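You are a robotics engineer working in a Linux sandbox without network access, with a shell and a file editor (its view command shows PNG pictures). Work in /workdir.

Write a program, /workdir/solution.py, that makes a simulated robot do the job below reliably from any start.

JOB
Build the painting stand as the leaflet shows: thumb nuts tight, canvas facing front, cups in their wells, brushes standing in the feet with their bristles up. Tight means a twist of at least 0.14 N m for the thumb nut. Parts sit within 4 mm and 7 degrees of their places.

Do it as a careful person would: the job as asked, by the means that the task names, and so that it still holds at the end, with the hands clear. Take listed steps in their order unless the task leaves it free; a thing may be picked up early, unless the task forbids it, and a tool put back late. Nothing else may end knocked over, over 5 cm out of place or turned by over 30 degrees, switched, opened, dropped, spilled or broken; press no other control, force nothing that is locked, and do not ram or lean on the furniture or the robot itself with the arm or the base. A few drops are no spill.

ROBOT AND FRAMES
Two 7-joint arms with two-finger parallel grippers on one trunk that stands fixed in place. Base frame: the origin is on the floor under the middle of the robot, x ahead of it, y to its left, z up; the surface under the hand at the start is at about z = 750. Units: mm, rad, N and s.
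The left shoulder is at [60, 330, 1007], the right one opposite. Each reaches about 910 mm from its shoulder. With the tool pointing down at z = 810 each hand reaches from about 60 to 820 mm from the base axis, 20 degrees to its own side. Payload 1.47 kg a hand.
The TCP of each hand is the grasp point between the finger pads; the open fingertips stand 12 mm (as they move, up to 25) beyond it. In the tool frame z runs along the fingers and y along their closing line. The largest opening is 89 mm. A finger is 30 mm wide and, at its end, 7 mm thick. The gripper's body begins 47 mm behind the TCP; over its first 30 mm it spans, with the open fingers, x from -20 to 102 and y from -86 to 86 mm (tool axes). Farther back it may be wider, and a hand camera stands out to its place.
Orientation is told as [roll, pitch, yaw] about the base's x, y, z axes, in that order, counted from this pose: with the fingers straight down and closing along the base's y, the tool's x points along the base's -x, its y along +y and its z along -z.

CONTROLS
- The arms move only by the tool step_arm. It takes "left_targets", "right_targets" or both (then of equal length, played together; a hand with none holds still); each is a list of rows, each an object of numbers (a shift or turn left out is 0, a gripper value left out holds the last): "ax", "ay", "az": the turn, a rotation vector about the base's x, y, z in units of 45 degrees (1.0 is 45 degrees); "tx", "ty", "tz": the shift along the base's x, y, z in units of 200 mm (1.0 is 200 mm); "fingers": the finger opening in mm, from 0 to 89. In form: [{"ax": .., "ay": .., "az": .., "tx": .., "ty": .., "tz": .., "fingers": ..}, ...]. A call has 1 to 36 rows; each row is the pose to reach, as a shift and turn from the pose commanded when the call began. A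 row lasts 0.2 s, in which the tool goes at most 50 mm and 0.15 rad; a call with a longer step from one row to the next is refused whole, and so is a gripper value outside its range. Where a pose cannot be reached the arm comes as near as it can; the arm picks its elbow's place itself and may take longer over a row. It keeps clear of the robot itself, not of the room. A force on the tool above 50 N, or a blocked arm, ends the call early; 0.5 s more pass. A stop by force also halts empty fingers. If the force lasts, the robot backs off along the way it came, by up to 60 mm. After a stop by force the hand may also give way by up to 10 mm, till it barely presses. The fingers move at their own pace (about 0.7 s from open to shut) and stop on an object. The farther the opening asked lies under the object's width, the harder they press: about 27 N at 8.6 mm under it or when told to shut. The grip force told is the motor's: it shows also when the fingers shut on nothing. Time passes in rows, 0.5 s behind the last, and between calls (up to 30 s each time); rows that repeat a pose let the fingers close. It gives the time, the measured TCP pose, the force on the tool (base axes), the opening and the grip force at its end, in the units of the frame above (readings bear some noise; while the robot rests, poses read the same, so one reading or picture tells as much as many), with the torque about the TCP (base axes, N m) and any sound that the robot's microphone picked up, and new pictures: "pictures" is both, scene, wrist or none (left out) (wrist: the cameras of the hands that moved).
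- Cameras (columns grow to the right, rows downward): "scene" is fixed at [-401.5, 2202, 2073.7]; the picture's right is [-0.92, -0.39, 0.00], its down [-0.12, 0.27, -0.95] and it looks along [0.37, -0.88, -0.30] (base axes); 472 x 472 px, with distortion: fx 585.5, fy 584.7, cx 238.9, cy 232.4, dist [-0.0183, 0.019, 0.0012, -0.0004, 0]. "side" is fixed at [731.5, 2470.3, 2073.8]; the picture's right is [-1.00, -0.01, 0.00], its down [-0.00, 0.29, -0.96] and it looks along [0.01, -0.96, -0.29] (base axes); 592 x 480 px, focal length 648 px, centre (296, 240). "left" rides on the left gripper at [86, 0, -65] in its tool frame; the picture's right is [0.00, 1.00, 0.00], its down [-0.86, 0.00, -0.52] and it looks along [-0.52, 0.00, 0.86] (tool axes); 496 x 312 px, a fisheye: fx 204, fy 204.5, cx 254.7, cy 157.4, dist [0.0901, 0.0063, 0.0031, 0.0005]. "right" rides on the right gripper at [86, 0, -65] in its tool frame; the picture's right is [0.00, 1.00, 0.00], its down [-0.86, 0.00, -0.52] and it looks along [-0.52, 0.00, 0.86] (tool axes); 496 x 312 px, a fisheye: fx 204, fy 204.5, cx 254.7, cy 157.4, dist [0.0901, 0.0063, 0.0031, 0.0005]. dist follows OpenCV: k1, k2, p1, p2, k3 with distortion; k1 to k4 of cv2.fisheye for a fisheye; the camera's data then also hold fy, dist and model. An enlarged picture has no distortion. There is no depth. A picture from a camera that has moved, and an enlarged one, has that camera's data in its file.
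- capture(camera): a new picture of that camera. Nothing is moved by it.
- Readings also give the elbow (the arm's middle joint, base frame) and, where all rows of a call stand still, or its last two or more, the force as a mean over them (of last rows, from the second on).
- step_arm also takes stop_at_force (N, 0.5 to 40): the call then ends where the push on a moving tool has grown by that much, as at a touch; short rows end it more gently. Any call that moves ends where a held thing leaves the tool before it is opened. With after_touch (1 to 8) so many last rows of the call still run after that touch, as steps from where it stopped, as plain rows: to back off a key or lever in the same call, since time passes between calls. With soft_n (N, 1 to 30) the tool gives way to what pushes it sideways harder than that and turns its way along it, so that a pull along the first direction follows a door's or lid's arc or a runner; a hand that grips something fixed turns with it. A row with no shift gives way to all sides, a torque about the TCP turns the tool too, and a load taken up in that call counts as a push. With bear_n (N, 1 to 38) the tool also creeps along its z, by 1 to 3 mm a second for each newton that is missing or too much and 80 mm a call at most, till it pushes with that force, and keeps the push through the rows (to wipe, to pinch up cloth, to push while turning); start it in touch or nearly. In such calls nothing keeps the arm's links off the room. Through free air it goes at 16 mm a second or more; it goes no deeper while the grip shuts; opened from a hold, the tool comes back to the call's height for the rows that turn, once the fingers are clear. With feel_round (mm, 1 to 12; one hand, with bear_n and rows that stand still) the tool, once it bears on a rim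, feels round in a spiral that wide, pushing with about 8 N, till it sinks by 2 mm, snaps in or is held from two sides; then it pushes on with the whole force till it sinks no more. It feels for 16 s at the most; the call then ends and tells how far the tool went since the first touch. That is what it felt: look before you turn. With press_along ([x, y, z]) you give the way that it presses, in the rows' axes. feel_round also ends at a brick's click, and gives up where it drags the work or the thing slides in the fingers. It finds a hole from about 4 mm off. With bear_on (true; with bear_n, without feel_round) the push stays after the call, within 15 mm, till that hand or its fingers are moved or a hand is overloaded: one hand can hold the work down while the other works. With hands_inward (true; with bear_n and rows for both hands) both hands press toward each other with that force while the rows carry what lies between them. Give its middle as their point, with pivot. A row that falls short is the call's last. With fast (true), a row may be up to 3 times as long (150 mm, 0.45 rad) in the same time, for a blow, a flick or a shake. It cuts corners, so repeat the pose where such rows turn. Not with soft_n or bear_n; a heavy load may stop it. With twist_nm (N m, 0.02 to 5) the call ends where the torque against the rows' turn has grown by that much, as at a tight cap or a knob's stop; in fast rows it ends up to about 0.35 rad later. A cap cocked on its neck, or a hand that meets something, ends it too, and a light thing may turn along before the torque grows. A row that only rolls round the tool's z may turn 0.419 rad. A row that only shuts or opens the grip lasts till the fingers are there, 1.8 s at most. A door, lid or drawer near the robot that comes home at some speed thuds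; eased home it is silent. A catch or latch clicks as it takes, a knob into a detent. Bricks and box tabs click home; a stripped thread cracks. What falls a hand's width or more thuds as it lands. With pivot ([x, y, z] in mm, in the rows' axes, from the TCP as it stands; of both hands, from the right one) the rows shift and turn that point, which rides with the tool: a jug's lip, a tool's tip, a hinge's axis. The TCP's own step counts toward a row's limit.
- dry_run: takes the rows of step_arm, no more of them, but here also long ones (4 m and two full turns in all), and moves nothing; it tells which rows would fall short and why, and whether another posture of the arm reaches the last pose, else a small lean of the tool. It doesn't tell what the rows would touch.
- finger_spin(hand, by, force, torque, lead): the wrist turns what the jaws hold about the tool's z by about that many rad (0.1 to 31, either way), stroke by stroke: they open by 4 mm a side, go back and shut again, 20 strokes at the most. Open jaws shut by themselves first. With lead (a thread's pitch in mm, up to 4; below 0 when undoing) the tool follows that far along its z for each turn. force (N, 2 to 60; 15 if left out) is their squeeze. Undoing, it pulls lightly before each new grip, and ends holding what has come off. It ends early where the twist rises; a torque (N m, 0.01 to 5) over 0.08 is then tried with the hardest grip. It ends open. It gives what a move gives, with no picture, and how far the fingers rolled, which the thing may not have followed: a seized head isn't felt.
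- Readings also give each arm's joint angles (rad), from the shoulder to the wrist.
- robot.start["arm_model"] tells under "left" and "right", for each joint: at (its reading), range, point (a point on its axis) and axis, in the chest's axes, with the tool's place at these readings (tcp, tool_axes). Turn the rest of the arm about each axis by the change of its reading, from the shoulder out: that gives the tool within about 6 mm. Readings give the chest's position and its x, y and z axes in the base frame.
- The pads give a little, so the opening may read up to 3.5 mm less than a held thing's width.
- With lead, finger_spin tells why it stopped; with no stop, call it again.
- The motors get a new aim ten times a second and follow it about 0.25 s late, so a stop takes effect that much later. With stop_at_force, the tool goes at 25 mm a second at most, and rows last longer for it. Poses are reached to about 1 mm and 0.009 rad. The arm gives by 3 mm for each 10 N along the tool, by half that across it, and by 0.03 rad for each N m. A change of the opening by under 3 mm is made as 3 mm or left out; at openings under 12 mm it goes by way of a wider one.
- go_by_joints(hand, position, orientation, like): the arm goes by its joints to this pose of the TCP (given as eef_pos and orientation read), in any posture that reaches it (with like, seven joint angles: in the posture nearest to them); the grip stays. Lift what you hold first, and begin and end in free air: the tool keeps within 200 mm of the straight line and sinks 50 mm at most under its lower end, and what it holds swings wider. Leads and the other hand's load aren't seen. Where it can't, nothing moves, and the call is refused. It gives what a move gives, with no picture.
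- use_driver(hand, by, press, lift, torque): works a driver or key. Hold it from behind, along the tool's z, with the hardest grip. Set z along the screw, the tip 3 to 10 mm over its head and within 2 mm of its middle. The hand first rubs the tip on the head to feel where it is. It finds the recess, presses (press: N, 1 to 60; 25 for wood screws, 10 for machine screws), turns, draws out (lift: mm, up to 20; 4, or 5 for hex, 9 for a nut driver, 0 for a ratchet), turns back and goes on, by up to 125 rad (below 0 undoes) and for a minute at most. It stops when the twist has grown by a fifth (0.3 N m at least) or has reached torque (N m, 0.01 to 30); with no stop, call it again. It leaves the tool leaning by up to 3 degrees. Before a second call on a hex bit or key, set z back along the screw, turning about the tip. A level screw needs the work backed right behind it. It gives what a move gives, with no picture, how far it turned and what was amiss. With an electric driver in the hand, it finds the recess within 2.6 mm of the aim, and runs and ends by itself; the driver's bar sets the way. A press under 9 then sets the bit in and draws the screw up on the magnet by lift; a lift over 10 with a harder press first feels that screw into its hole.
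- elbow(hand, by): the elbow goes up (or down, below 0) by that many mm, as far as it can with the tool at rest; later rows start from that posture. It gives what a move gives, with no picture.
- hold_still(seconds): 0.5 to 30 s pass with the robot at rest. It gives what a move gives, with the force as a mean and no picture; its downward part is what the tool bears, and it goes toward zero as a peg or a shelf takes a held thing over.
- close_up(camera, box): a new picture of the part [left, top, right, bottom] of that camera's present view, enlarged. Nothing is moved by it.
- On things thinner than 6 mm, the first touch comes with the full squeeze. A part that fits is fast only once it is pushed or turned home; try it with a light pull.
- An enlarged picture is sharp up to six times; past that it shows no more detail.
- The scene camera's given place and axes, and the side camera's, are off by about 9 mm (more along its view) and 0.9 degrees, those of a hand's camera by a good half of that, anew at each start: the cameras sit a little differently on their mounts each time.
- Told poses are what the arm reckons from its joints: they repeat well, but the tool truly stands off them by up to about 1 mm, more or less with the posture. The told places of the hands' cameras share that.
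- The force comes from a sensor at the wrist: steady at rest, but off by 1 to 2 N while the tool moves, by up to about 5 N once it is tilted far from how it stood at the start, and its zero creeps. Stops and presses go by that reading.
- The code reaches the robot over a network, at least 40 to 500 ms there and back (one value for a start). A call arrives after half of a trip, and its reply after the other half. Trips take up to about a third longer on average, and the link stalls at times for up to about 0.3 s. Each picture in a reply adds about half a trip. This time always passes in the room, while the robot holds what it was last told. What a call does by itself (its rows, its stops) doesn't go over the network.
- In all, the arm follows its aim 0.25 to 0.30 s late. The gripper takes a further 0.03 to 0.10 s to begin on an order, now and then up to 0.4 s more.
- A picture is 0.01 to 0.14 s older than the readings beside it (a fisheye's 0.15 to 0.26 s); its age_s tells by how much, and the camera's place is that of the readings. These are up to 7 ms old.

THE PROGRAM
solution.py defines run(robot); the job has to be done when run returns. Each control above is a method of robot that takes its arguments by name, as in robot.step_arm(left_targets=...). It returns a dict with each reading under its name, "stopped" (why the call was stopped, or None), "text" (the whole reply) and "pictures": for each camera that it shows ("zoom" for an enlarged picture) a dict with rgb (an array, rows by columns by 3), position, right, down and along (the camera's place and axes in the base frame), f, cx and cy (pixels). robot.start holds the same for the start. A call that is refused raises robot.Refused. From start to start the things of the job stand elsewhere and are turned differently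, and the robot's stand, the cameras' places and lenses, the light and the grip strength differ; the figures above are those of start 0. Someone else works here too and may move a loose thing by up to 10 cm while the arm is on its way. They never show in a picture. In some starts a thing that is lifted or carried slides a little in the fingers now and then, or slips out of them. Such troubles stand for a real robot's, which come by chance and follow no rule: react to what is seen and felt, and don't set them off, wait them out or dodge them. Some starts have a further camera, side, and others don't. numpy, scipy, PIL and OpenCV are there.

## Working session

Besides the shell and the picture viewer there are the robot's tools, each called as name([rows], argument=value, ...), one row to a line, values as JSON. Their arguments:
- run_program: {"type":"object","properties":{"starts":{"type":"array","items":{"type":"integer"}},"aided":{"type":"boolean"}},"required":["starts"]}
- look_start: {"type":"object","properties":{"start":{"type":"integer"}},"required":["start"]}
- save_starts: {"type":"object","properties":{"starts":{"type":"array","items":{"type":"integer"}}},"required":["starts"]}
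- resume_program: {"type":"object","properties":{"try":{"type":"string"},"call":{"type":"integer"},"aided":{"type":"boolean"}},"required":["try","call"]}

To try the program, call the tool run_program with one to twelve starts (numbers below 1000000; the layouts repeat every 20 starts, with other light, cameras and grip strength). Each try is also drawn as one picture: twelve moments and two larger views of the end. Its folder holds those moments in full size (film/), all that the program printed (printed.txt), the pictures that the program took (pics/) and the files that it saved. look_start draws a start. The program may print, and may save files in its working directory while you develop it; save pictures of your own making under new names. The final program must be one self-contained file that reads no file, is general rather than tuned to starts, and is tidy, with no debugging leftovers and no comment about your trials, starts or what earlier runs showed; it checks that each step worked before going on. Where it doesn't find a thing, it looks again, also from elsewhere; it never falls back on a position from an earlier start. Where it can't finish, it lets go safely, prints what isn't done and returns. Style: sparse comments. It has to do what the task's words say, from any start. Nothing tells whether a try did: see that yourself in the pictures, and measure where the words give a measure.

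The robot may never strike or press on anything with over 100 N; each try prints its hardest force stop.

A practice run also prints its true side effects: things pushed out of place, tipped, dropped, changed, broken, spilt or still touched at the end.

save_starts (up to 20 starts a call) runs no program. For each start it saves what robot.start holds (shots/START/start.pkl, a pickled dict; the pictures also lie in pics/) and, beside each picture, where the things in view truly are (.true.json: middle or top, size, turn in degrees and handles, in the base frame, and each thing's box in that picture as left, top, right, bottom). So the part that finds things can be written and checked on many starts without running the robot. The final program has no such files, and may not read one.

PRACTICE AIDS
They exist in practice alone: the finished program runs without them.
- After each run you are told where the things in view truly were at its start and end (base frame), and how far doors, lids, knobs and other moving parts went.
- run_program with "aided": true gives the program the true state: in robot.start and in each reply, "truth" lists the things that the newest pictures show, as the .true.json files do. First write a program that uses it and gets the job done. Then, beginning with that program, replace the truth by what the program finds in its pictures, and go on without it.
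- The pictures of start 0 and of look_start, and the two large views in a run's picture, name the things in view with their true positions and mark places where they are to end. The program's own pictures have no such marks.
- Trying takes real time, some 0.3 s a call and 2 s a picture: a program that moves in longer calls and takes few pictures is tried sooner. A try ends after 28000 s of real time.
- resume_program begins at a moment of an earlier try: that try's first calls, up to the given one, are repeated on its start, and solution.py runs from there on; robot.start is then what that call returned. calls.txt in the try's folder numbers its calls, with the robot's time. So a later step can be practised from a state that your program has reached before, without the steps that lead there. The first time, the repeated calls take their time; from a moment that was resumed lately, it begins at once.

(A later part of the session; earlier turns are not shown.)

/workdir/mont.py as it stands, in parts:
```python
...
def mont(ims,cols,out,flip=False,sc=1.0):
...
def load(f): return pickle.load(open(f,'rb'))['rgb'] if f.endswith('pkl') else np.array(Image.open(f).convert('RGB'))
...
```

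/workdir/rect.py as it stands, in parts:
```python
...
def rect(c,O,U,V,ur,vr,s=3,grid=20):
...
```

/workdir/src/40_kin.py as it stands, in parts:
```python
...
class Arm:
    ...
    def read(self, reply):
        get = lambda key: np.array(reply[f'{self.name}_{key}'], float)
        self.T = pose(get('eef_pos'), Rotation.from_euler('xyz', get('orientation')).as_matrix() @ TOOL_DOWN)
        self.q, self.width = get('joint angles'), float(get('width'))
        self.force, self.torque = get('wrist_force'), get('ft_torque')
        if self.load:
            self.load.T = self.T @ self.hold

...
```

View /workdir/start0/pics/000_scene.png

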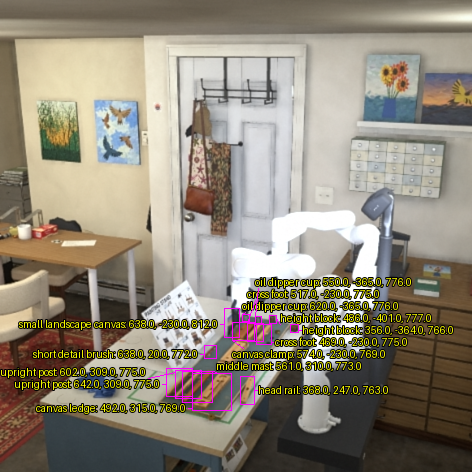

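```bash
cd /workdir && cat explib.py mont.py rect.py tl.py dims.py; python3 tl.py | head -70; ls runs/004_start0 runs/005_start0 runs/005_start0/pics | head -100
```

```text
import numpy as np, cv2, pickle
from PIL import Image
from scipy.spatial.transform import Rotation as Rot
R0=np.diag([-1.,1,-1])
def ori2R(o): return Rot.from_euler('xyz',o).as_matrix()@R0
def R2ori(R): return Rot.from_matrix(R@R0.T).as_euler('xyz')
class B:
    def __init__(s,robot):
        s.r=robot; s.last=robot.start
    def pose(s,h): return np.array(s.last[h+'_eef_pos']),ori2R(s.last[h+'_orientation'])
    def go(s,h,p,R=None,fingers=None,step=40,**kw):
        p0,Ra=s.pose(h)
        if R is None: R=Ra
        rv=Rot.from_matrix(R@Ra.T).as_rotvec(); d=np.array(p,float)-p0
        n=int(max(1,np.ceil(np.linalg.norm(d)/step),np.ceil(np.linalg.norm(rv)/0.13)))
        rows=[]
        for i in range(1,n+1):
            t=i/n
            row=dict(zip(['tx','ty','tz'],map(float,d*t/200)));row.update(zip(['ax','ay','az'],map(float,rv*t/(np.pi/4))))
            if fingers is not None: row['fingers']=fingers
            rows.append(row)
        s.last=s.r.step_arm(**{h+'_targets':rows},**kw)
        return s.last
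    def zoom(s,cam,box,name):
        r=s.r.close_up(camera=cam,box=[int(b) for b in box]); z=r['pictures']['zoom']
        pickle.dump(z,open(name+'.pkl','wb'))
        return z
    def cap(s,cam,name):
        r=s.r.capture(camera=cam); z=r['pictures'][cam]
        pickle.dump(z,open(name+'.pkl','wb'))
        return z
def proj(c,P):
    d=np.atleast_2d(P)-c['position']
    x,y,z=d@c['right'],d@c['down'],d@c['along']
    if c.get('model')=='fisheye':
        r=np.hypot(x,y)+1e-9; t=np.arctan2(r,z); k=c['dist']
        td=t*(1+k[0]*t**2+k[1]*t**4+k[2]*t**6+k[3]*t**8)
        return np.c_[c['cx']+c['f']*td*x/r,c['cy']+c['fy']*td*y/r]
    return np.c_[c['cx']+c['f']*x/z,c['cy']+c['f']*y/z]
def ray(c,uv):
    uv=np.atleast_2d(uv).astype(float)
    x=(uv[:,0]-c['cx'])/c['f'];y=(uv[:,1]-c['cy'])/c.get('fy',c['f'])
    if c.get('model')=='fisheye':
        td=np.hypot(x,y)+1e-9;t=td.copy();k=c['dist']
        for _ in range(20): t=td/(1+k[0]*t**2+k[1]*t**4+k[2]*t**6+k[3]*t**8)
        v=np.c_[np.sin(t)*x/td,np.sin(t)*y/td,np.cos(t)]
    else: v=np.c_[x,y,np.ones(len(x))]
    v=v@np.array([c['right'],c['down'],c['along']])
    return v/np.linalg.norm(v,axis=1)[:,None]
def onz(c,uv,z):
    v=ray(c,uv); return c['position']+v*((z-c['position'][2])/v[:,2])[:,None]
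def zoomat(b,cam,c,P,half,name):
    u,v=proj(c,P)[0]
    u=np.clip(u,half,496-half);v=np.clip(v,half,312-half)
    return b.zoom(cam,[u-half,v-half,u+half,v+half],name)
import pickle,sys,glob,numpy as np,cv2,re
from PIL import Image
def mont(ims,cols,out,flip=False,sc=1.0):
    h=max(i.shape[0] for i in ims);w=max(i.shape[1] for i in ims)
    rows=(len(ims)+cols-1)//cols
    M=np.zeros((rows*h,cols*w,3),np.uint8)
    for k,i in enumerate(ims):
        if flip:i=i[::-1,::-1]
        M[k//cols*h:k//cols*h+i.shape[0],k%cols*w:k%cols*w+i.shape[1]]=i
    if sc!=1: M=cv2.resize(M,None,fx=sc,fy=sc,interpolation=cv2.INTER_AREA if sc<1 else cv2.INTER_CUBIC)
    Image.fromarray(M).save(out)
def nat(s): return [int(t) if t.isdigit() else t for t in re.split(r'(\d+)',s)]
def load(f): return pickle.load(open(f,'rb'))['rgb'] if f.endswith('pkl') else np.array(Image.open(f).convert('RGB'))
if __name__=='__main__':
    out,cols,flip,sc=sys.argv[1],int(sys.argv[2]),int(sys.argv[3]),float(sys.argv[4])
    fs=[f for a in sys.argv[5:] for f in sorted(glob.glob(a),key=nat)]
    mont([load(f) for f in fs],cols,out,flip,sc)
from explib import *
def rect(c,O,U,V,ur,vr,s=3,grid=20):
    us=np.arange(ur[0],ur[1],1/s);vs=np.arange(vr[0],vr[1],1/s)
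    uu,vv=np.meshgrid(us,vs)
    P=np.array(O)+uu.reshape(-1,1)*np.array(U)+vv.reshape(-1,1)*np.array(V)
    uv=proj(c,P).astype(np.float32).reshape(len(vs),len(us),2)
    im=cv2.remap(np.ascontiguousarray(c['rgb']),uv[...,0],uv[...,1],cv2.INTER_CUBIC)
    if grid:
        o=im.copy()
        for g in range(int(np.ceil(ur[0]/grid))*grid,int(ur[1]),grid):
            x=int((g-ur[0])*s);cv2.line(o,(x,0),(x,im.shape[0]),(0,255,0),1);cv2.putText(im,str(g),(x+1,10),0,0.35,(255,0,0));cv2.putText(o,str(g),(x+1,10),0,0.35,(255,0,0))
        for g in range(int(np.ceil(vr[0]/grid))*grid,int(vr[1]),grid):
            y=int((g-vr[0])*s);cv2.line(o,(0,y),(im.shape[1],y),(0,255,0),1);cv2.putText(im,str(g),(0,y-1),0,0.35,(255,0,0));cv2.putText(o,str(g),(0,y-1),0,0.35,(255,0,0))
        im=cv2.addWeighted(im,0.65,o,0.35,0)
    return im
import json,glob,sys
from collections import defaultdict
D=defaultdict(list)
for i in range(20):
    seen={}
    for f in glob.glob(f'shots/{i}/pics/*.true.json'):
        for t in json.load(open(f))['things']:
            seen[(t['name'],tuple(t['centre']))]=t
    for (n,c),t in sorted(seen.items()):
        D[n].append((i,t))
for n in D:
    print('==',n,D[n][0][1]['size'], set(k for _,t in D[n] for k in t))
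    by=defaultdict(list)
    for i,t in D[n]: by[i].append(f"{[int(c) for c in t['centre']]} y{t['yaw']:.0f} t{t['tilt']}")
    for i in by: print(' ',i,' | '.join(by[i]))
import pickle,glob,sys
exec(open('src/00_head.py').read()+open('src/10_shape.py').read()+open('src/20_paint.py').read()+open('src/30_fit.py').read())
from PIL import Image
from mont import mont
def beam(p):
    s=Shape('beech');L,h,a,b,f,w=p['L']/2,p['h'],p['ny']-p['nw']/2,p['ny']+p['nw']/2,p['nf'],p['w']/2
    s.prism([(-L,0),(L,0),(L,h),(b,h),(b,f),(a,f),(a,h),(-a,h),(-a,f),(-b,f),(-b,h),(-L,h)],0,-w,w)
    s.fill(((-w,w),(-L,L),(0,f)),((-w,w),(-a,a),(0,h)),((-w,w),(b,L),(0,h)),((-w,w),(-L,-b),(0,h)))
    for y in(-1,1): s.slot(0,y*p['py'],(p['hole'],)*2,(h,1))
    s.slot(0,0,(p['sd'],p['sw']),(h,1))
    s.opaque+=Boxes.spans(((-w-7,w+7),(-46,46),(0,10)),((-w+8,w-8),(-L-7,L+7),(0,10)))
    return s.done()
def ledge(p):
    s=Shape('beech').slab((-27.5,27.5),(-124,124),(-7,7))
    for y in(-1,1): s.slot(p['hx'],y*p['py'],(p['hole'],)*2,(7,1),(-7,-1)).ring(p['wx'],y*p['wy'],p['wr'],(7,1),count=32)
    s.slot(p['hx'],0,(p['sd'],p['sw']),(7,1),(-7,-1)).slot(p['gx'],0,(p['gw'],p['gl']),(7,1))
    return s.done()
def clamp(p):
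    s=Shape('cherry').slab((-24.5,24.5),(-84,84),(-7,7))
    for y in(-1,1): s.slot(p['hx'],y*p['py'],(p['hole'],)*2,(7,1),(-7,-1))
    return s.slot(p['hx'],0,(p['sd'],p['sw']),(7,1),(-7,-1)).done()
def rail(p):
    s=Shape('beech').slab((-12,12),(-84,84),(-6,6))
    for y in(-1,1): s.ring(0,y*p['py'],p['r'],(6,1),(-6,-1))
    return s.slot(0,0,(p['sd'],p['sw']),(6,1),(-6,-1)).done()
def foot(p):
    s=Shape('beech');n,t=p['n'],p['t']-13
    s.prism([(-13,-80),(13,-80),(13,80),(-13,80),(-13,n),(t,n),(t,-n),(-13,-n)],1,-9,9)
    s.fill(((-80,80),(-9,9),(t,13)),((-80,-n),(-9,9),(-13,13)),((n,80),(-9,9),(-13,13)))
    return s.ring(p['hx'],0,p['r'],(13,1)).done()
def block(p): return Shape('walnut').slab((-16,16),(-16,16),(-15,15)).slot(0,0,(p['hole'],)*2,(15,1),(-15,-1)).done()
def post(p):
    s=Shape('beech').slab((-6,6),(-6,6),(-111,p['top'])).tube(p['top'],111,p['r'],painted=False).ring(0,0,p['r'],(111,1),hole=False)
    return s.done()
def washer(p): return Shape(None,1.).ring(0,0,10,(2,1),(-2,-1),hole=False,depth=4,count=32).ring(0,0,p['r'],(2,1)).fill(((-7,7),(-7,7),(-2,2))).done()
def nut(p):
    s=Shape('brass').prism([(p['R']*np.cos(a),p['R']*np.sin(a)) for a in np.arange(12)*np.pi/6],2,p['lo'],7,sides=False)
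    r=p['R']*.68
    return s.ring(0,0,p['r'],(7,1)).fill(((-r,r),(-r,r),(p['lo'],7))).done()
def fingers(w):
    tip=12+np.sqrt(55**2-(w/2-9)**2)-42.04
    return Boxes.spans(*[b for s in(-1,1) for b in [((-16,16),(s*w/2,s*(w/2+14)),(tip-39,tip+1)),((-16,16),(s*w/2,s*(w/2+40)),(tip-90,tip-36))]],((-30,30),(-52,52),(-150,-46)))
CAM=pose([86,0,-65],np.c_[[0,1,0],[-0.8557,0,-0.5175],[-0.5175,0,0.8557]])
def draw(traces,views,out,cols=4,sc=1.0):
    ims=[]
    for v in views:
        im=v.rgb.copy()
        for t in traces:
            if t.view is v:
                m=t.misses()[0];ok=((np.abs(m)<1.3)*t.merit).max(1)>0.15
                for (x,y),o in zip(v.project(apply(t.body.T,t.P)),ok): cv2.circle(im,(int(x*16),int(y*16)),18,(0,255,0) if o else (255,0,255),-1,cv2.LINE_AA,4)
        ims.append(im)
    mont(ims,cols,out,sc=sc)
def refine(fn,p,bodies,views,blind=Boxes()):
    keys=list(p)
    for it in range(3):
        sh=fn(p)
        for b in bodies:b.shape=sh
        tr=fit(bodies,views,blind,reach=1.0 if it==0 else .5)
        A=[];r=[]
        for t in tr:
            miss,slope,world=t.misses()
            k=np.argmax(t.merit*np.exp(-.5*(miss/1.5)**2),1);m=miss[np.arange(len(k)),k];ok=np.abs(m)<2.5
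            idx=np.argmin(norm(t.P[:,None]-sh.table[None,:,:3]),1);ok&=norm(sh.table[idx,:3]-t.P)<1e-6
            J=np.zeros((len(m),len(keys)+6*len(bodies)))
            for i,key in enumerate(keys):
                s2=fn({**p,key:p[key]+1e-4})
                if len(s2.table)!=len(sh.table): s2=fn({**p,key:p[key]-1e-4});sg=-1
                else: sg=1
                J[:,i]=sg*((s2.table[idx,:3]-t.P)@t.body.T[:3,:3].T*slope).sum(1)*1e4
            j=len(keys)+6*bodies.index(t.body)
            J[:,j:j+6]=np.c_[slope,cross(world-t.body.T[:3,3],slope)]
            A.append(J[ok]);r.append(m[ok])
        A=np.vstack(A);r=np.concatenate(r);H=A.T@A+np.eye(A.shape[1])*.3
        d=np.linalg.solve(H,A.T@r)
        for i,key in enumerate(keys):p[key]+=d[i]
    print(fn.__name__,{k:round(float(v),2) for k,v in p.items()},'rms %.2f'%(r-A@d).std(),[(b.T[:3,3].round(2).tolist(),round(b.score,2)) for b in bodies])
    return p
if __name__=='__main__':
    d='runs/004_start0/';eyes={'l':Eye(),'r':Eye()};V={}
    for n,e in dict(beamT='l',beamF='l',ledgeT='l',ledgeF='l',feetT='r',feetF='r').items():
        pics=[pickle.load(open(f,'rb')) for f in sorted(glob.glob(d+n+'_*.pkl'))]
        T=camera_pose(pics[0]);st=Station(eyes[e],T,fingers(89).at(T@inv(CAM)))
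        V[n]=[View(p,st) for p in pics]
    P=dict(beam=dict(L=240,h=32,ny=101,nw=18.6,nf=12,w=48,py=66,hole=12.5,sd=8.5,sw=20.5),ledge=dict(hx=5.5,py=66,hole=12.8,wx=-.5,wy=102,wr=15.5,sd=9,sw=21,gx=-11.5,gw=17,gl=151),
      clamp=dict(hx=12.5,py=66,hole=12.8,sd=9,sw=21),rail=dict(py=66,r=3.3,sd=9,sw=21),foot=dict(n=24.5,t=12,hx=-64,r=3.9),block=dict(hole=12.8),washer=dict(r=3.3),nut=dict(R=13,lo=-3,r=3))
    Rz=lambda a:turn([0,0,a*DEG])
    bb=Body(beam(P['beam']),pose([526,20,762]),(10,10,1,.002,.002,.03));lb=Body(ledge(P['ledge']),pose([492,315,769]),(1,1,.3,.002,.002,.03))
    vl=V['beamT'][:3]+V['beamF']+V['ledgeT'][:3]+V['ledgeF'][:3]
    for it in range(3):
        tr=fit([bb,lb],vl,reach=10 if it==0 else 1,mounts=True,sway=(.3,.001))
        print(twist_between(np.eye(4),eyes['l'].mount).round(4),[V[n][0].station.sway.round(3).tolist() for n in V][:4])
        refine(beam,P['beam'],[bb],vl);refine(ledge,P['ledge'],[lb],vl)
    draw(tr,vl,'v/a.png',4,.8)
    rb=Body(rail(P['rail']),pose([368,247,763],Rz(10)@turn([0,-.2,0])));fit([rb],V['ledgeT'][5:7],reach=8);refine(rail,P['rail'],[rb],V['ledgeT'][5:7])
    s=(1,1,.3,.002,.002,.03)
    fs=[Body(foot(P['foot']),pose([x,-230,775],Rz(90)),s) for x in(469,517)];cb=Body(clamp(P['clamp']),pose([574,-230,769]),s)
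    kb=Body(block(P['block']),pose([486,-401,777],Rz(12)),s);ws=[Body(washer(P['washer']),pose([420,y,771]),s) for y in(-210,-155)];nb=Body(nut(P['nut']),pose([417,-280,769]),s)
    vr=V['feetT']+V['feetF'][:4]
    for it in range(2):
        tr=fit(fs+[cb,kb,nb]+ws,vr,reach=8 if it==0 else 1,mounts=True,sway=(.3,.001))
        print(twist_between(np.eye(4),eyes['r'].mount).round(4))
        refine(foot,P['foot'],fs,vr);refine(clamp,P['clamp'],[cb],vr);refine(block,P['block'],[kb],vr);refine(washer,P['washer'],ws,vr);refine(nut,P['nut'],[nb],vr)
    draw(tr,vr,'v/b.png',4,.8)
== canvas clamp [168.0, 49.0, 14.0] {'tilt', 'size', 'name', 'yaw', 'centre', 'foot_top_z', 'box'}
  0 [574, -230, 769] y-90 t0
  1 [574, -280, 769] y-90 t0
  2 [624, -230, 769] y-90 t0
  3 [574, -180, 769] y-90 t0
  4 [530, -532, 765] y177 t18
  5 [674, -530, 767] y-15 t13
  6 [474, -230, 769] y-90 t0
  7 [524, -280, 769] y-90 t0
  8 [574, -330, 769] y-90 t0
  9 [674, -130, 769] y-90 t0
  10 [574, -330, 769] y-90 t0
  11 [474, -180, 769] y-90 t0
  12 [574, -280, 769] y-90 t0
  13 [574, -230, 769] y-90 t0
  14 [574, -280, 769] y-90 t0
  15 [574, -180, 769] y-90 t0
  16 [674, -280, 769] y-90 t0
  17 [623, -546, 764] y14 t18
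  18 [442, -444, 765] y-169 t11
  19 [524, -330, 769] y-90 t0
== canvas ledge [248.0, 55.0, 14.0] {'tilt', 'size', 'name', 'yaw', 'centre', 'foot_top_z', 'box'}
  0 [492, 315, 769] y-90 t0
  1 [492, 265, 769] y-90 t0
  2 [542, 315, 769] y-90 t0
  3 [492, 365, 769] y-90 t0
  4 [442, 215, 769] y-90 t0
  5 [492, 215, 769] y-90 t0
  6 [392, 315, 769] y-90 t0
  7 [442, 265, 769] y-90 t0
  8 [492, 215, 769] y-90 t0
  9 [591, 415, 769] y-90 t0
  10 [492, 215, 769] y-90 t0
  11 [392, 365, 769] y-90 t0
  12 [492, 265, 769] y-90 t0
  13 [492, 315, 769] y-90 t0
  14 [492, 265, 769] y-90 t0
  15 [492, 365, 769] y-90 t0
  16 [592, 265, 769] y-90 t0
  17 [492, 215, 769] y-90 t0
  18 [392, 315, 769] y-90 t0
  19 [442, 215, 769] y-90 t0
== cross foot [18.0, 160.0, 26.0] {'tilt', 'size', 'name', 'yaw', 'centre', 'foot_top_z', 'box'}
  0 [469, -230, 775] y0 t0 | [517, -230, 775] y0 t0
  1 [460, -289, 775] y0 t0 | [726, -385, 763] y-162 t0
  2 [519, -230, 775] y0 t0 | [763, -362, 763] y26 t0
  3 [469, -180, 775] y0 t0 | [517, -180, 775] y0 t0
  4 [419, -330, 775] y0 t0 | [467, -330, 775] y0 t0
  5 [360, -193, 763] y9 t0 | [735, -371, 763] y119 t0
  6 [369, -230, 775] y0 t0 | [417, -230, 775] y0 t0
  7 [305, -257, 763] y-171 t0 | [467, -280, 775] y0 t0
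  8 [469, -330, 775] y0 t0 | [572, -563, 763] y-99 t0
  9 [569, -130, 775] y0 t0 | [617, -130, 775] y0 t0
  10 [469, -330, 775] y0 t0 | [517, -330, 775] y0 t0
  11 [369, -180, 775] y0 t0 | [417, -180, 775] y0 t0
  12 [469, -280, 775] y0 t0 | [517, -280, 775] y0 t0
  13 [469, -230, 775] y0 t0 | [614, -472, 759] y84 t90
  14 [336, -214, 759] y148 t90 | [517, -280, 775] y0 t0
  15 [469, -180, 775] y0 t0 | [517, -180, 775] y0 t0
  16 [569, -280, 775] y0 t0 | [617, -280, 775] y0 t0
  17 [469, -330, 775] y0 t0 | [517, -330, 775] y0 t0
  18 [251, -209, 763] y-2 t0 | [417, -230, 775] y0 t0
  19 [419, -330, 775] y0 t0 | [467, -330, 775] y0 t0
== head rail [168.0, 24.0, 12.0] {'tilt', 'size', 'name', 'yaw', 'centre', 'foot_top_z', 'box'}
  0 [368, 247, 763] y100 t14
  1 [396, 232, 768] y-81 t0
  2 [431, 222, 765] y78 t19
  3 [355, 387, 756] y101 t0
  4 [350, 232, 768] y106 t0
  5 [357, 45, 756] y-83 t0
runs/004_start0:
beamF.pkl
beamF_0.pkl
beamF_1.pkl
beamF_2.pkl
beamT.pkl
beamT_0.pkl
beamT_1.pkl
beamT_2.pkl
beamT_3.pkl
beamT_4.pkl
beamT_5.pkl
beamT_6.pkl
calls.txt
feetF.pkl
feetF_0.pkl
feetF_1.pkl
feetF_2.pkl
feetF_3.pkl
feetF_4.pkl
feetF_5.pkl
feetF_6.pkl
feetT.pkl
feetT_0.pkl
feetT_1.pkl
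feetT_2.pkl
feetT_3.pkl
feetT_4.pkl
feetT_5.pkl
feetT_6.pkl
feetT_7.pkl
film
film.png
ledgeF.pkl
ledgeF_0.pkl
ledgeF_1.pkl
ledgeF_2.pkl
ledgeF_3.pkl
ledgeF_4.pkl
ledgeF_5.pkl
ledgeT.pkl
ledgeT_0.pkl
ledgeT_1.pkl
ledgeT_2.pkl
ledgeT_3.pkl
ledgeT_4.pkl
ledgeT_5.pkl
ledgeT_6.pkl
ledgeT_7.pkl
pics
printed.txt
solution.py

runs/005_start0:
calls.txt
film
film.png
h0.pkl
h0_0.pkl
h0_1.pkl
h1.pkl
h1_0.pkl
h1_1.pkl
h2.pkl
h2_0.pkl
h2_1.pkl
h3.pkl
h3_0.pkl
h3_1.pkl
h4.pkl
h4_0.pkl
h4_1.pkl
h5.pkl
h5_0.pkl
h5_1.pkl
log.pkl
own0.pkl
own1.pkl
own2.pkl
own3.pkl
own4.pkl
own5.pkl
pics
printed.txt
solution.py

runs/005_start0/pics:
000_left.json
000_left.png
000_right.json
000_right.png
000_scene.json
000_scene.png
000_side.json
000_side.png
006_right.json
006_right.png
007_zoom.json
007_zoom.png
008_zoom.jsonException ignored on flushing sys.stdout:
BrokenPipeError: [Errno 32] Broken pipe
```

```bash
cd /workdir && python3 mont.py v/a.png 2 1 1.6 runs/004_start0/beamT.pkl runs/004_start0/ledgeT.pkl runs/004_start0/feetT.pkl runs/004_start0/feetF.pkl shots/0/pics/000_left.png shots/0/pics/000_right.png; python3 tl.py | sed -n 64,300p | cut -c1-110
```

```text
== head rail [168.0, 24.0, 12.0] {'box', 'yaw', 'size', 'tilt', 'foot_top_z', 'centre', 'name'}
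  0 [368, 247, 763] y100 t14
  1 [396, 232, 768] y-81 t0
  2 [431, 222, 765] y78 t19
  3 [355, 387, 756] y101 t0
  4 [350, 232, 768] y106 t0
  5 [357, 45, 756] y-83 t0
  6 [283, 342, 766] y112 t14
  7 [315, 195, 763] y-108 t11
  8 [374, 190, 766] y129 t9
  9 [520, 385, 768] y-90 t0
  10 [351, 203, 756] y-75 t0
  11 [268, 344, 763] y103 t13
  12 [376, 202, 766] y55 t10
  13 [399, 312, 768] y-104 t0
  14 [420, 235, 768] y-90 t0
  15 [382, 249, 766] y-117 t12
  16 [520, 235, 768] y-90 t0
  17 [420, 185, 768] y-90 t0
  18 [282, 223, 763] y-90 t46
  19 [312, 199, 756] y-90 t0
== height block [32.0, 32.0, 30.0] {'box', 'yaw', 'size', 'tilt', 'foot_top_z', 'centre', 'name'}
  0 [356, -364, 766] y-101 t90 | [486, -401, 777] y12 t0
  1 [367, -392, 770] y22 t24 | [488, -402, 777] y21 t0
  2 [414, -324, 765] y52 t0 | [531, -383, 777] y-75 t0
  3 [355, -345, 765] y-126 t0 | [417, -349, 777] y-21 t0
  4 [345, -444, 777] y-179 t0 | [395, -499, 777] y-125 t0
  5 [494, -505, 777] y-149 t0 | [590, -386, 777] y174 t0
  6 [264, -271, 765] y49 t0 | [297, -405, 777] y74 t0
  7 [307, -430, 765] y-60 t0 | [432, -439, 777] y36 t0
  8 [369, -482, 765] y80 t0 | [485, -470, 777] y-90 t0
  9 [499, -286, 777] y-127 t0 | [577, -273, 777] y12 t0
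  10 [361, -420, 765] y75 t0 | [474, -462, 777] y-17 t0
  11 [270, -214, 770] y91 t22 | [400, -345, 777] y21 t0
  12 [352, -402, 766] y68 t90 | [684, -331, 765] y105 t0
  13 [370, -289, 765] y14 t0 | [453, -377, 777] y-38 t0
  14 [356, -349, 765] y-85 t0 | [363, -457, 765] y-122 t0
  15 [379, -355, 773] y-54 t26 | [485, -310, 777] y-157 t0
  16 [472, -393, 771] y7 t27 | [585, -420, 777] y-90 t0
  17 [364, -456, 765] y127 t0 | [453, -486, 777] y30 t0
  18 [295, -390, 777] y-141 t0 | [368, -351, 777] y99 t0
  19 [316, -359, 770] y-17 t23 | [625, -440, 772] y123 t22
== middle mast [20.0, 8.0, 240.0] {'box', 'yaw', 'size', 'tilt', 'foot_top_z', 'centre', 'name'}
  0 [561, 310, 773] y0 t90
  1 [561, 260, 773] y0 t90
  2 [611, 310, 773] y0 t90
  3 [561, 360, 773] y0 t90
  4 [511, 210, 773] y0 t90
  5 [561, 210, 773] y0 t90
  6 [461, 310, 773] y0 t90
  7 [511, 260, 773] y0 t90
  8 [561, 210, 773] y0 t90
  9 [661, 410, 773] y0 t90
  10 [561, 210, 773] y0 t90
  11 [461, 360, 773] y0 t90
  12 [561, 260, 773] y0 t90
  13 [561, 310, 773] y0 t90
  14 [561, 260, 773] y0 t90
  15 [561, 360, 773] y0 t90
  16 [661, 260, 773] y0 t90
  17 [561, 210, 773] y0 t90
  18 [461, 310, 773] y0 t90
  19 [511, 210, 773] y0 t90
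== oil dipper cup [30.0, 30.0, 28.0] {'box', 'yaw', 'size', 'tilt', 'foot_top_z', 'centre', 'name'}
  0 [550, -365, 776] y-90 t0 | [620, -365, 776] y-90 t0
  1 [550, -399, 776] y130 t0 | [605, -404, 776] y49 t0
  2 [613, -345, 776] y79 t0 | [670, -365, 776] y-90 t0
  3 [550, -315, 776] y-90 t0 | [620, -315, 776] y-90 t0
  4 [500, -465, 776] y-90 t0 | [570, -465, 776] y-90 t0
  5 [550, -465, 776] y-90 t0 | [636, -452, 776] y88 t0
  6 [450, -365, 776] y-90 t0 | [520, -365, 776] y-90 t0
  7 [500, -415, 776] y-90 t0 | [570, -415, 776] y-90 t0
  8 [550, -465, 776] y-90 t0 | [605, -450, 776] y-179 t0
  9 [650, -265, 776] y-90 t0 | [720, -265, 776] y-90 t0
  10 [550, -465, 776] y-90 t0 | [620, -465, 776] y-90 t0
  11 [450, -315, 776] y-90 t0 | [507, -327, 776] y-56 t0
  12 [550, -415, 776] y-90 t0 | [620, -415, 776] y-90 t0
  13 [550, -365, 776] y-90 t0 | [620, -365, 776] y-90 t0
  14 [550, -415, 776] y-90 t0 | [620, -415, 776] y-90 t0
  15 [550, -315, 776] y-90 t0 | [620, -315, 776] y-90 t0
  16 [637, -435, 776] y-125 t0 | [720, -415, 776] y-90 t0
  17 [550, -465, 776] y-90 t0 | [637, -447, 776] y138 t0
  18 [450, -365, 776] y-90 t0 | [520, -365, 776] y-90 t0
  19 [500, -465, 776] y-90 t0 | [570, -465, 776] y-90 t0
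== short detail brush [7.0, 7.0, 130.0] {'box', 'yaw', 'size', 'tilt', 'foot_top_z', 'centre', 'name'}
  0 [638, 20, 772] y180 t90
  1 [638, -30, 772] y180 t90
  2 [688, 20, 772] y180 t90
  3 [638, 70, 772] y180 t90
  4 [588, -80, 772] y180 t90
  5 [638, -80, 772] y180 t90
  6 [538, 20, 772] y180 t90
  7 [588, -30, 772] y180 t90
  8 [638, -80, 772] y180 t90
  9 [738, 120, 772] y180 t90
  10 [638, -80, 772] y180 t90
  11 [538, 70, 772] y180 t90
  12 [638, -30, 772] y180 t90
  13 [638, 20, 772] y180 t90
  14 [638, -30, 772] y180 t90
  15 [638, 70, 772] y180 t90
  16 [738, -30, 772] y180 t90
  17 [638, -80, 772] y180 t90
  18 [538, 20, 772] y180 t90
  19 [588, -80, 772] y180 t90
== small landscape canvas [150.0, 16.0, 100.0] {'box', 'yaw', 'size', 'tilt', 'foot_top_z', 'centre', 'name'}
  0 [638, -230, 812] y-90 t0
  1 [638, -280, 812] y-90 t0
  2 [688, -230, 812] y-90 t0
  3 [638, -180, 812] y-90 t0
  4 [588, -330, 812] y-90 t0
  5 [638, -330, 812] y-90 t0
  6 [538, -230, 812] y-90 t0
  7 [588, -280, 812] y-90 t0
  8 [638, -330, 812] y-90 t0
  9 [738, -130, 812] y-90 t0
  10 [638, -330, 812] y-90 t0
  11 [538, -180, 812] y-90 t0
  12 [638, -280, 812] y-90 t0
  13 [638, -230, 812] y-90 t0
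  14 [638, -280, 812] y-90 t0
  15 [638, -180, 812] y-90 t0
  16 [738, -280, 812] y-90 t0
  17 [638, -330, 812] y-90 t0
  18 [538, -230, 812] y-90 t0
  19 [588, -330, 812] y-90 t0
== thick washer [20.0, 20.0, 4.0] {'box', 'yaw', 'size', 'tilt', 'foot_top_z', 'centre', 'name'}
  0 [420, -210, 771] y-90 t0 | [420, -155, 771] y-90 t0
  1 [420, -260, 771] y-90 t0 | [420, -205, 771] y-90 t0
  2 [470, -210, 771] y-90 t0 | [470, -155, 771] y-90 t0
  3 [420, -160, 771] y-90 t0 | [420, -105, 771] y-90 t0
  4 [370, -310, 771] y-90 t0 | [370, -255, 771] y-90 t0
  5 [420, -310, 771] y-90 t0 | [420, -255, 771] y-90 t0
  6 [320, -210, 771] y-90 t0 | [320, -155, 771] y-90 t0
  7 [370, -260, 771] y-90 t0 | [370, -205, 771] y-90 t0
  8 [420, -310, 771] y-90 t0 | [420, -255, 771] y-90 t0
  9 [520, -110, 771] y-90 t0 | [520, -55, 771] y-90 t0
  10 [420, -310, 771] y-90 t0 | [420, -255, 771] y-90 t0
  11 [320, -160, 771] y-90 t0 | [320, -105, 771] y-90 t0
  12 [420, -260, 771] y-90 t0 | [420, -205, 771] y-90 t0
  13 [420, -210, 771] y-90 t0 | [420, -155, 771] y-90 t0
  14 [420, -260, 771] y-90 t0 | [420, -205, 771] y-90 t0
  15 [420, -160, 771] y-90 t0 | [420, -105, 771] y-90 t0
  16 [520, -260, 771] y-90 t0 | [520, -205, 771] y-90 t0
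  17 [420, -310, 771] y-90 t0 | [420, -255, 771] y-90 t0
  18 [320, -210, 771] y-90 t0 | [320, -155, 771] y-90 t0
  19 [370, -310, 771] y-90 t0 | [370, -255, 771] y-90 t0
== upright post [12.0, 12.0, 222.0] {'box', 'yaw', 'size', 'tilt', 'foot_top_z', 'centre', 'name'}
  0 [602, 309, 775] y-99 t90 | [642, 309, 775] y-99 t90
  1 [602, 259, 775] y-86 t90 | [642, 259, 775] y-86 t90
  2 [652, 309, 775] y-90 t90 | [692, 309, 775] y-90 t90
  3 [602, 359, 775] y-101 t90 | [642, 359, 775] y-101 t90
  4 [552, 209, 775] y-78 t90 | [592, 209, 775] y-78 t90
  5 [602, 209, 775] y-107 t90 | [642, 209, 775] y-107 t90
  6 [502, 309, 775] y-86 t90 | [542, 309, 775] y-86 t90
  7 [552, 259, 775] y-93 t90 | [592, 259, 775] y-93 t90
  8 [602, 209, 775] y-86 t90 | [642, 209, 775] y-86 t90
  9 [702, 409, 775] y-85 t90 | [742, 409, 775] y-85 t90
  10 [602, 209, 775] y-95 t90 | [642, 209, 775] y-95 t90
  11 [502, 359, 775] y-89 t90 | [542, 359, 775] y-89 t90
  12 [602, 259, 775] y-88 t90 | [642, 259, 775] y-88 t90
  13 [602, 309, 775] y-88 t90 | [642, 309, 775] y-88 t90
  14 [602, 259, 775] y-93 t90 | [642, 259, 775] y-93 t90
  15 [602, 359, 775] y-85 t90 | [642, 359, 775] y-85 t90
  16 [702, 259, 775] y-87 t90 | [742, 259, 775] y-87 t90
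  17 [602, 209, 775] y-90 t90 | [642, 209, 775] y-90 t90
  18 [502, 309, 775] y-92 t90 | [542, 309, 775] y-92 t90
  19 [552, 209, 775] y-106 t90 | [592, 209, 775] y-106 t90
```

View /workdir/v/a.png

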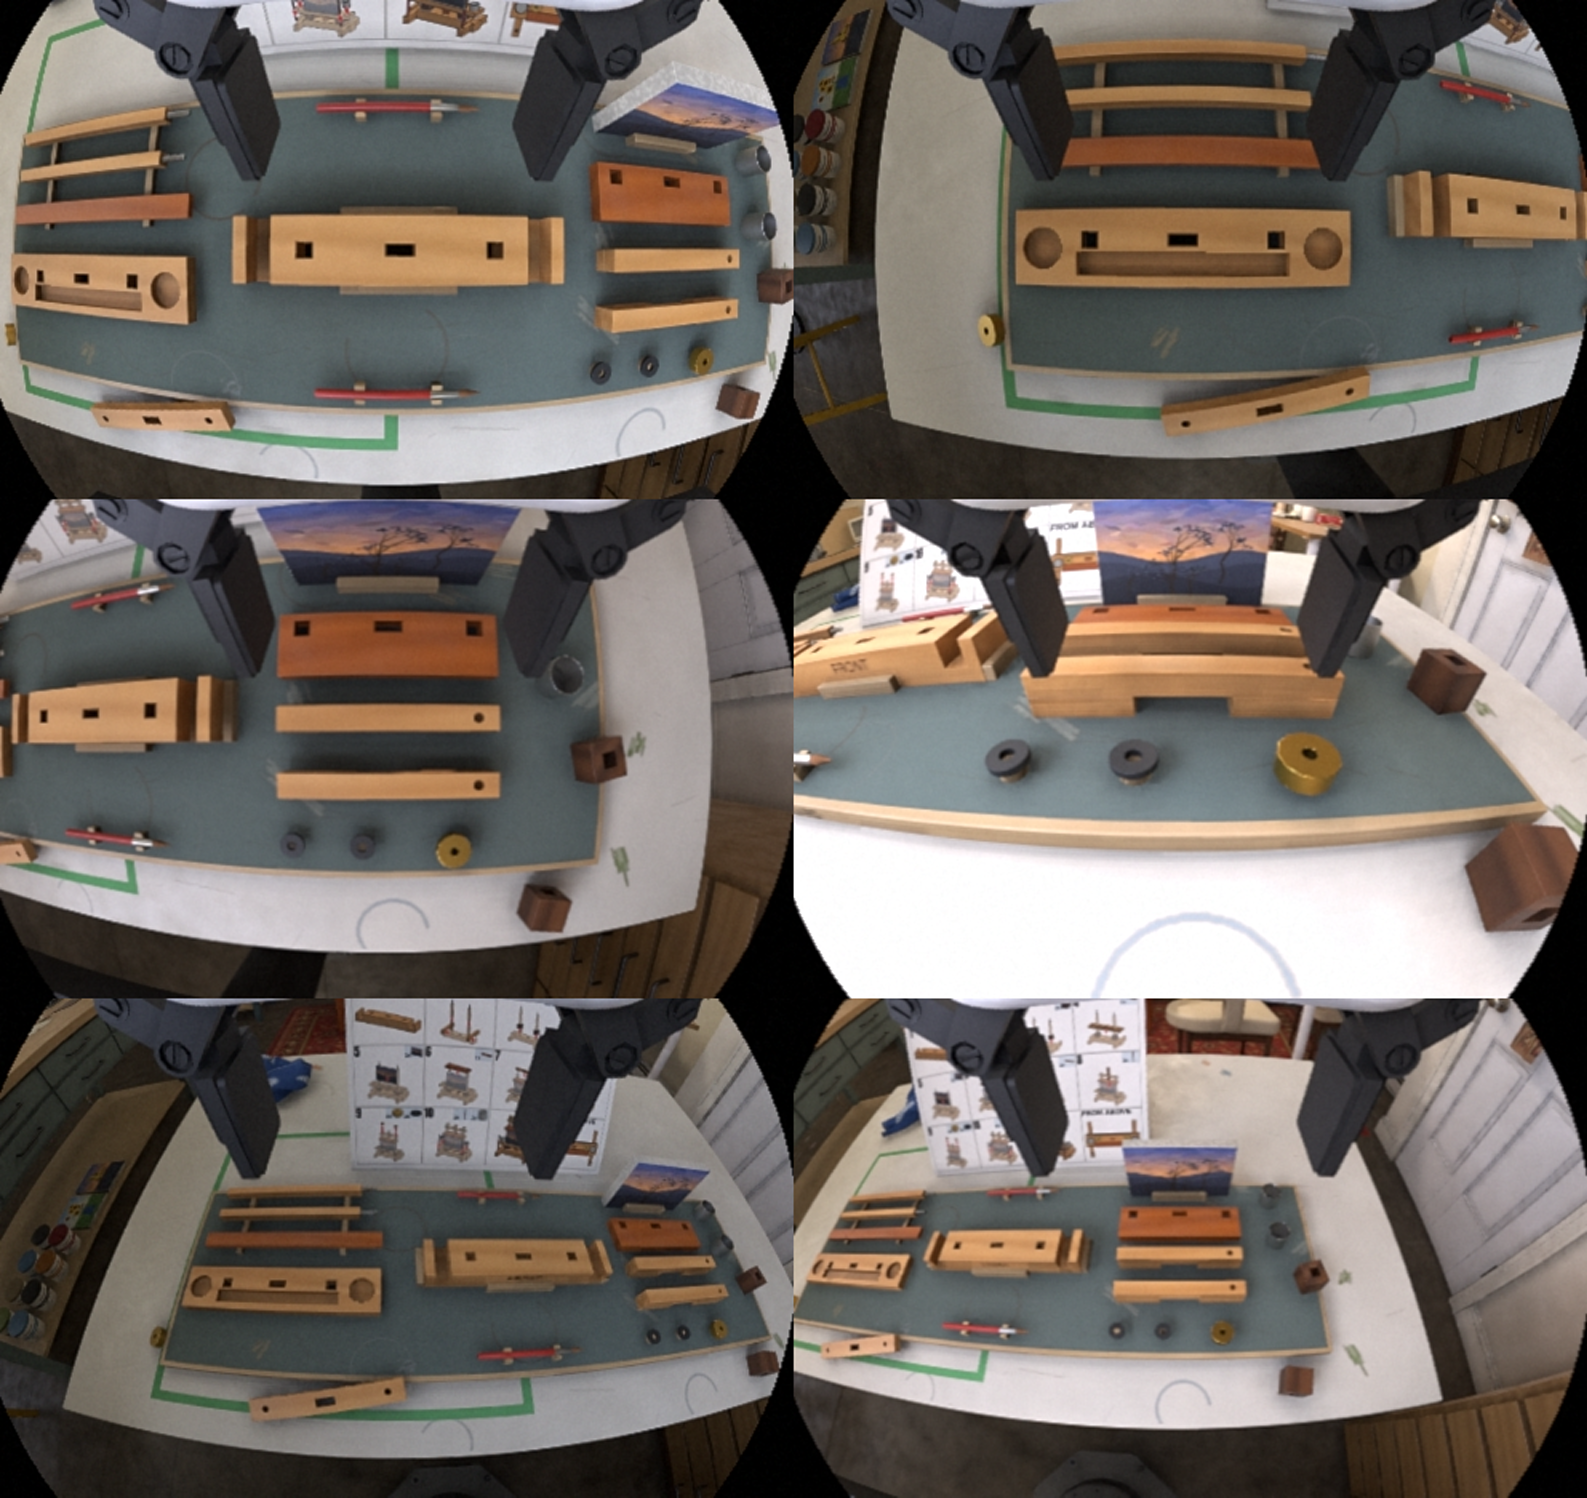

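```bash
cd /workdir && cat > /tmp/leaf.py <<'E'
import sys; sys.path.insert(0,'/workdir')
from rect import *
from mont import mont
import json,glob
def beam(i):
    for f in glob.glob(f'shots/{i}/pics/*.true.json'):
        for t in json.load(open(f))['things']:
            if t['name']=='canvas ledge': return np.array(t['centre'])+(33,-295,-7)
ims=[]
for i in range(20):
    s=pickle.load(open(f'shots/{i}/start.pkl','rb'));b=beam(i)
    c=s['pictures']['left']
    im=rect(c,[b[0],b[1],750],[0,-1,0],[-1,0,0],(-500,500),(-420,-80),s=0.42,grid=100)
    cv2.putText(im,str(i),(2,130),0,0.6,(255,255,0),2)
    ims.append(im)
mont(ims,4,'v/a.png')
E
python3 /tmp/leaf.py; ls runs/002_start0 runs/003_start0
```

```text
runs/002_start0:
a.pkl
calls.txt
film
film.png
pics
printed.txt
solution.py
z0.pkl
z1.pkl
z2.pkl
z3.pkl
z4.pkl

runs/003_start0:
L0.pkl
L1.pkl
L10.pkl
L11.pkl
L2.pkl
L3.pkl
L4.pkl
L5.pkl
L6.pkl
L7.pkl
L8.pkl
L9.pkl
M0.pkl
M1.pkl
M10.pkl
M11.pkl
M2.pkl
M3.pkl
M4.pkl
M5.pkl
M6.pkl
M7.pkl
M8.pkl
M9.pkl
a.pkl
b.pkl
calls.txt
film
film.png
pics
printed.txt
solution.py
```

View /workdir/v/a.png

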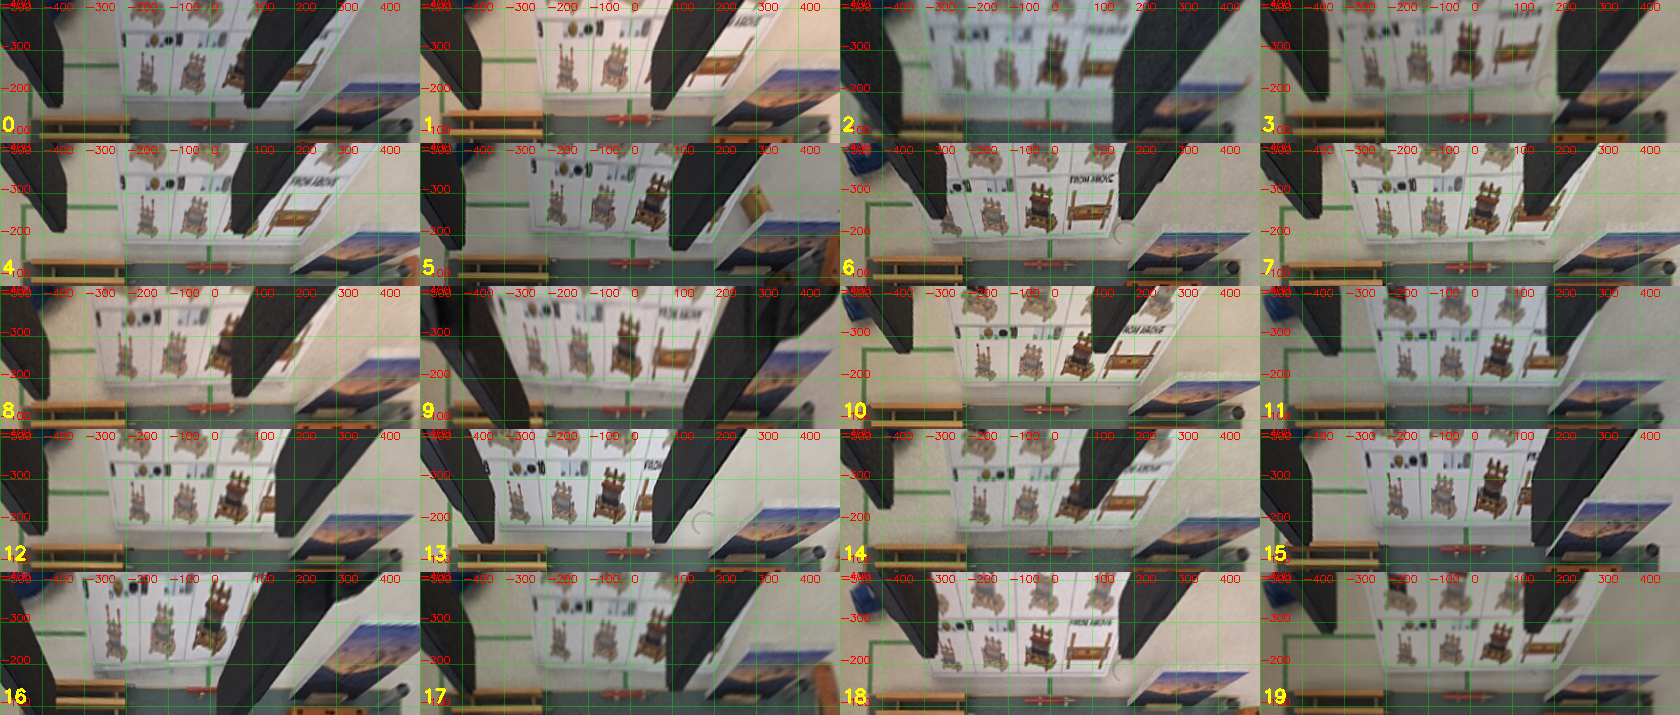

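```bash
cd /workdir && cat > /tmp/leaf2.py <<'E'
exec(open('/tmp/leaf.py').read().split('ims=[]')[0])
ims=[]
for i in range(20):
    s=pickle.load(open(f'shots/{i}/start.pkl','rb'));b=beam(i)
    if 'side' not in s['pictures']: continue
    c=s['pictures']['side']
    ims.append(rect(c,[b[0],b[1]+250,762],[1,0,0],[0,0,-1],(-400,500),(-450,200),s=0.6,grid=100))
    cv2.putText(ims[-1],str(i),(2,380),0,0.6,(255,255,0),2)
    if len(ims)==2:break
for i in (0,9):
    s=pickle.load(open(f'shots/{i}/start.pkl','rb'));b=beam(i)
    for h in ('left','right'):
        a=np.radians(20)
        ims.append(rect(s['pictures'][h],[b[0]+180,b[1],755],[0,-1,0],[-np.sin(a),0,-np.cos(a)],(-450,450),(-400,50),s=0.6,grid=100))
mont(ims,2,'v/a.png')
E
python3 /tmp/leaf2.py
```

```text
(no output)
```

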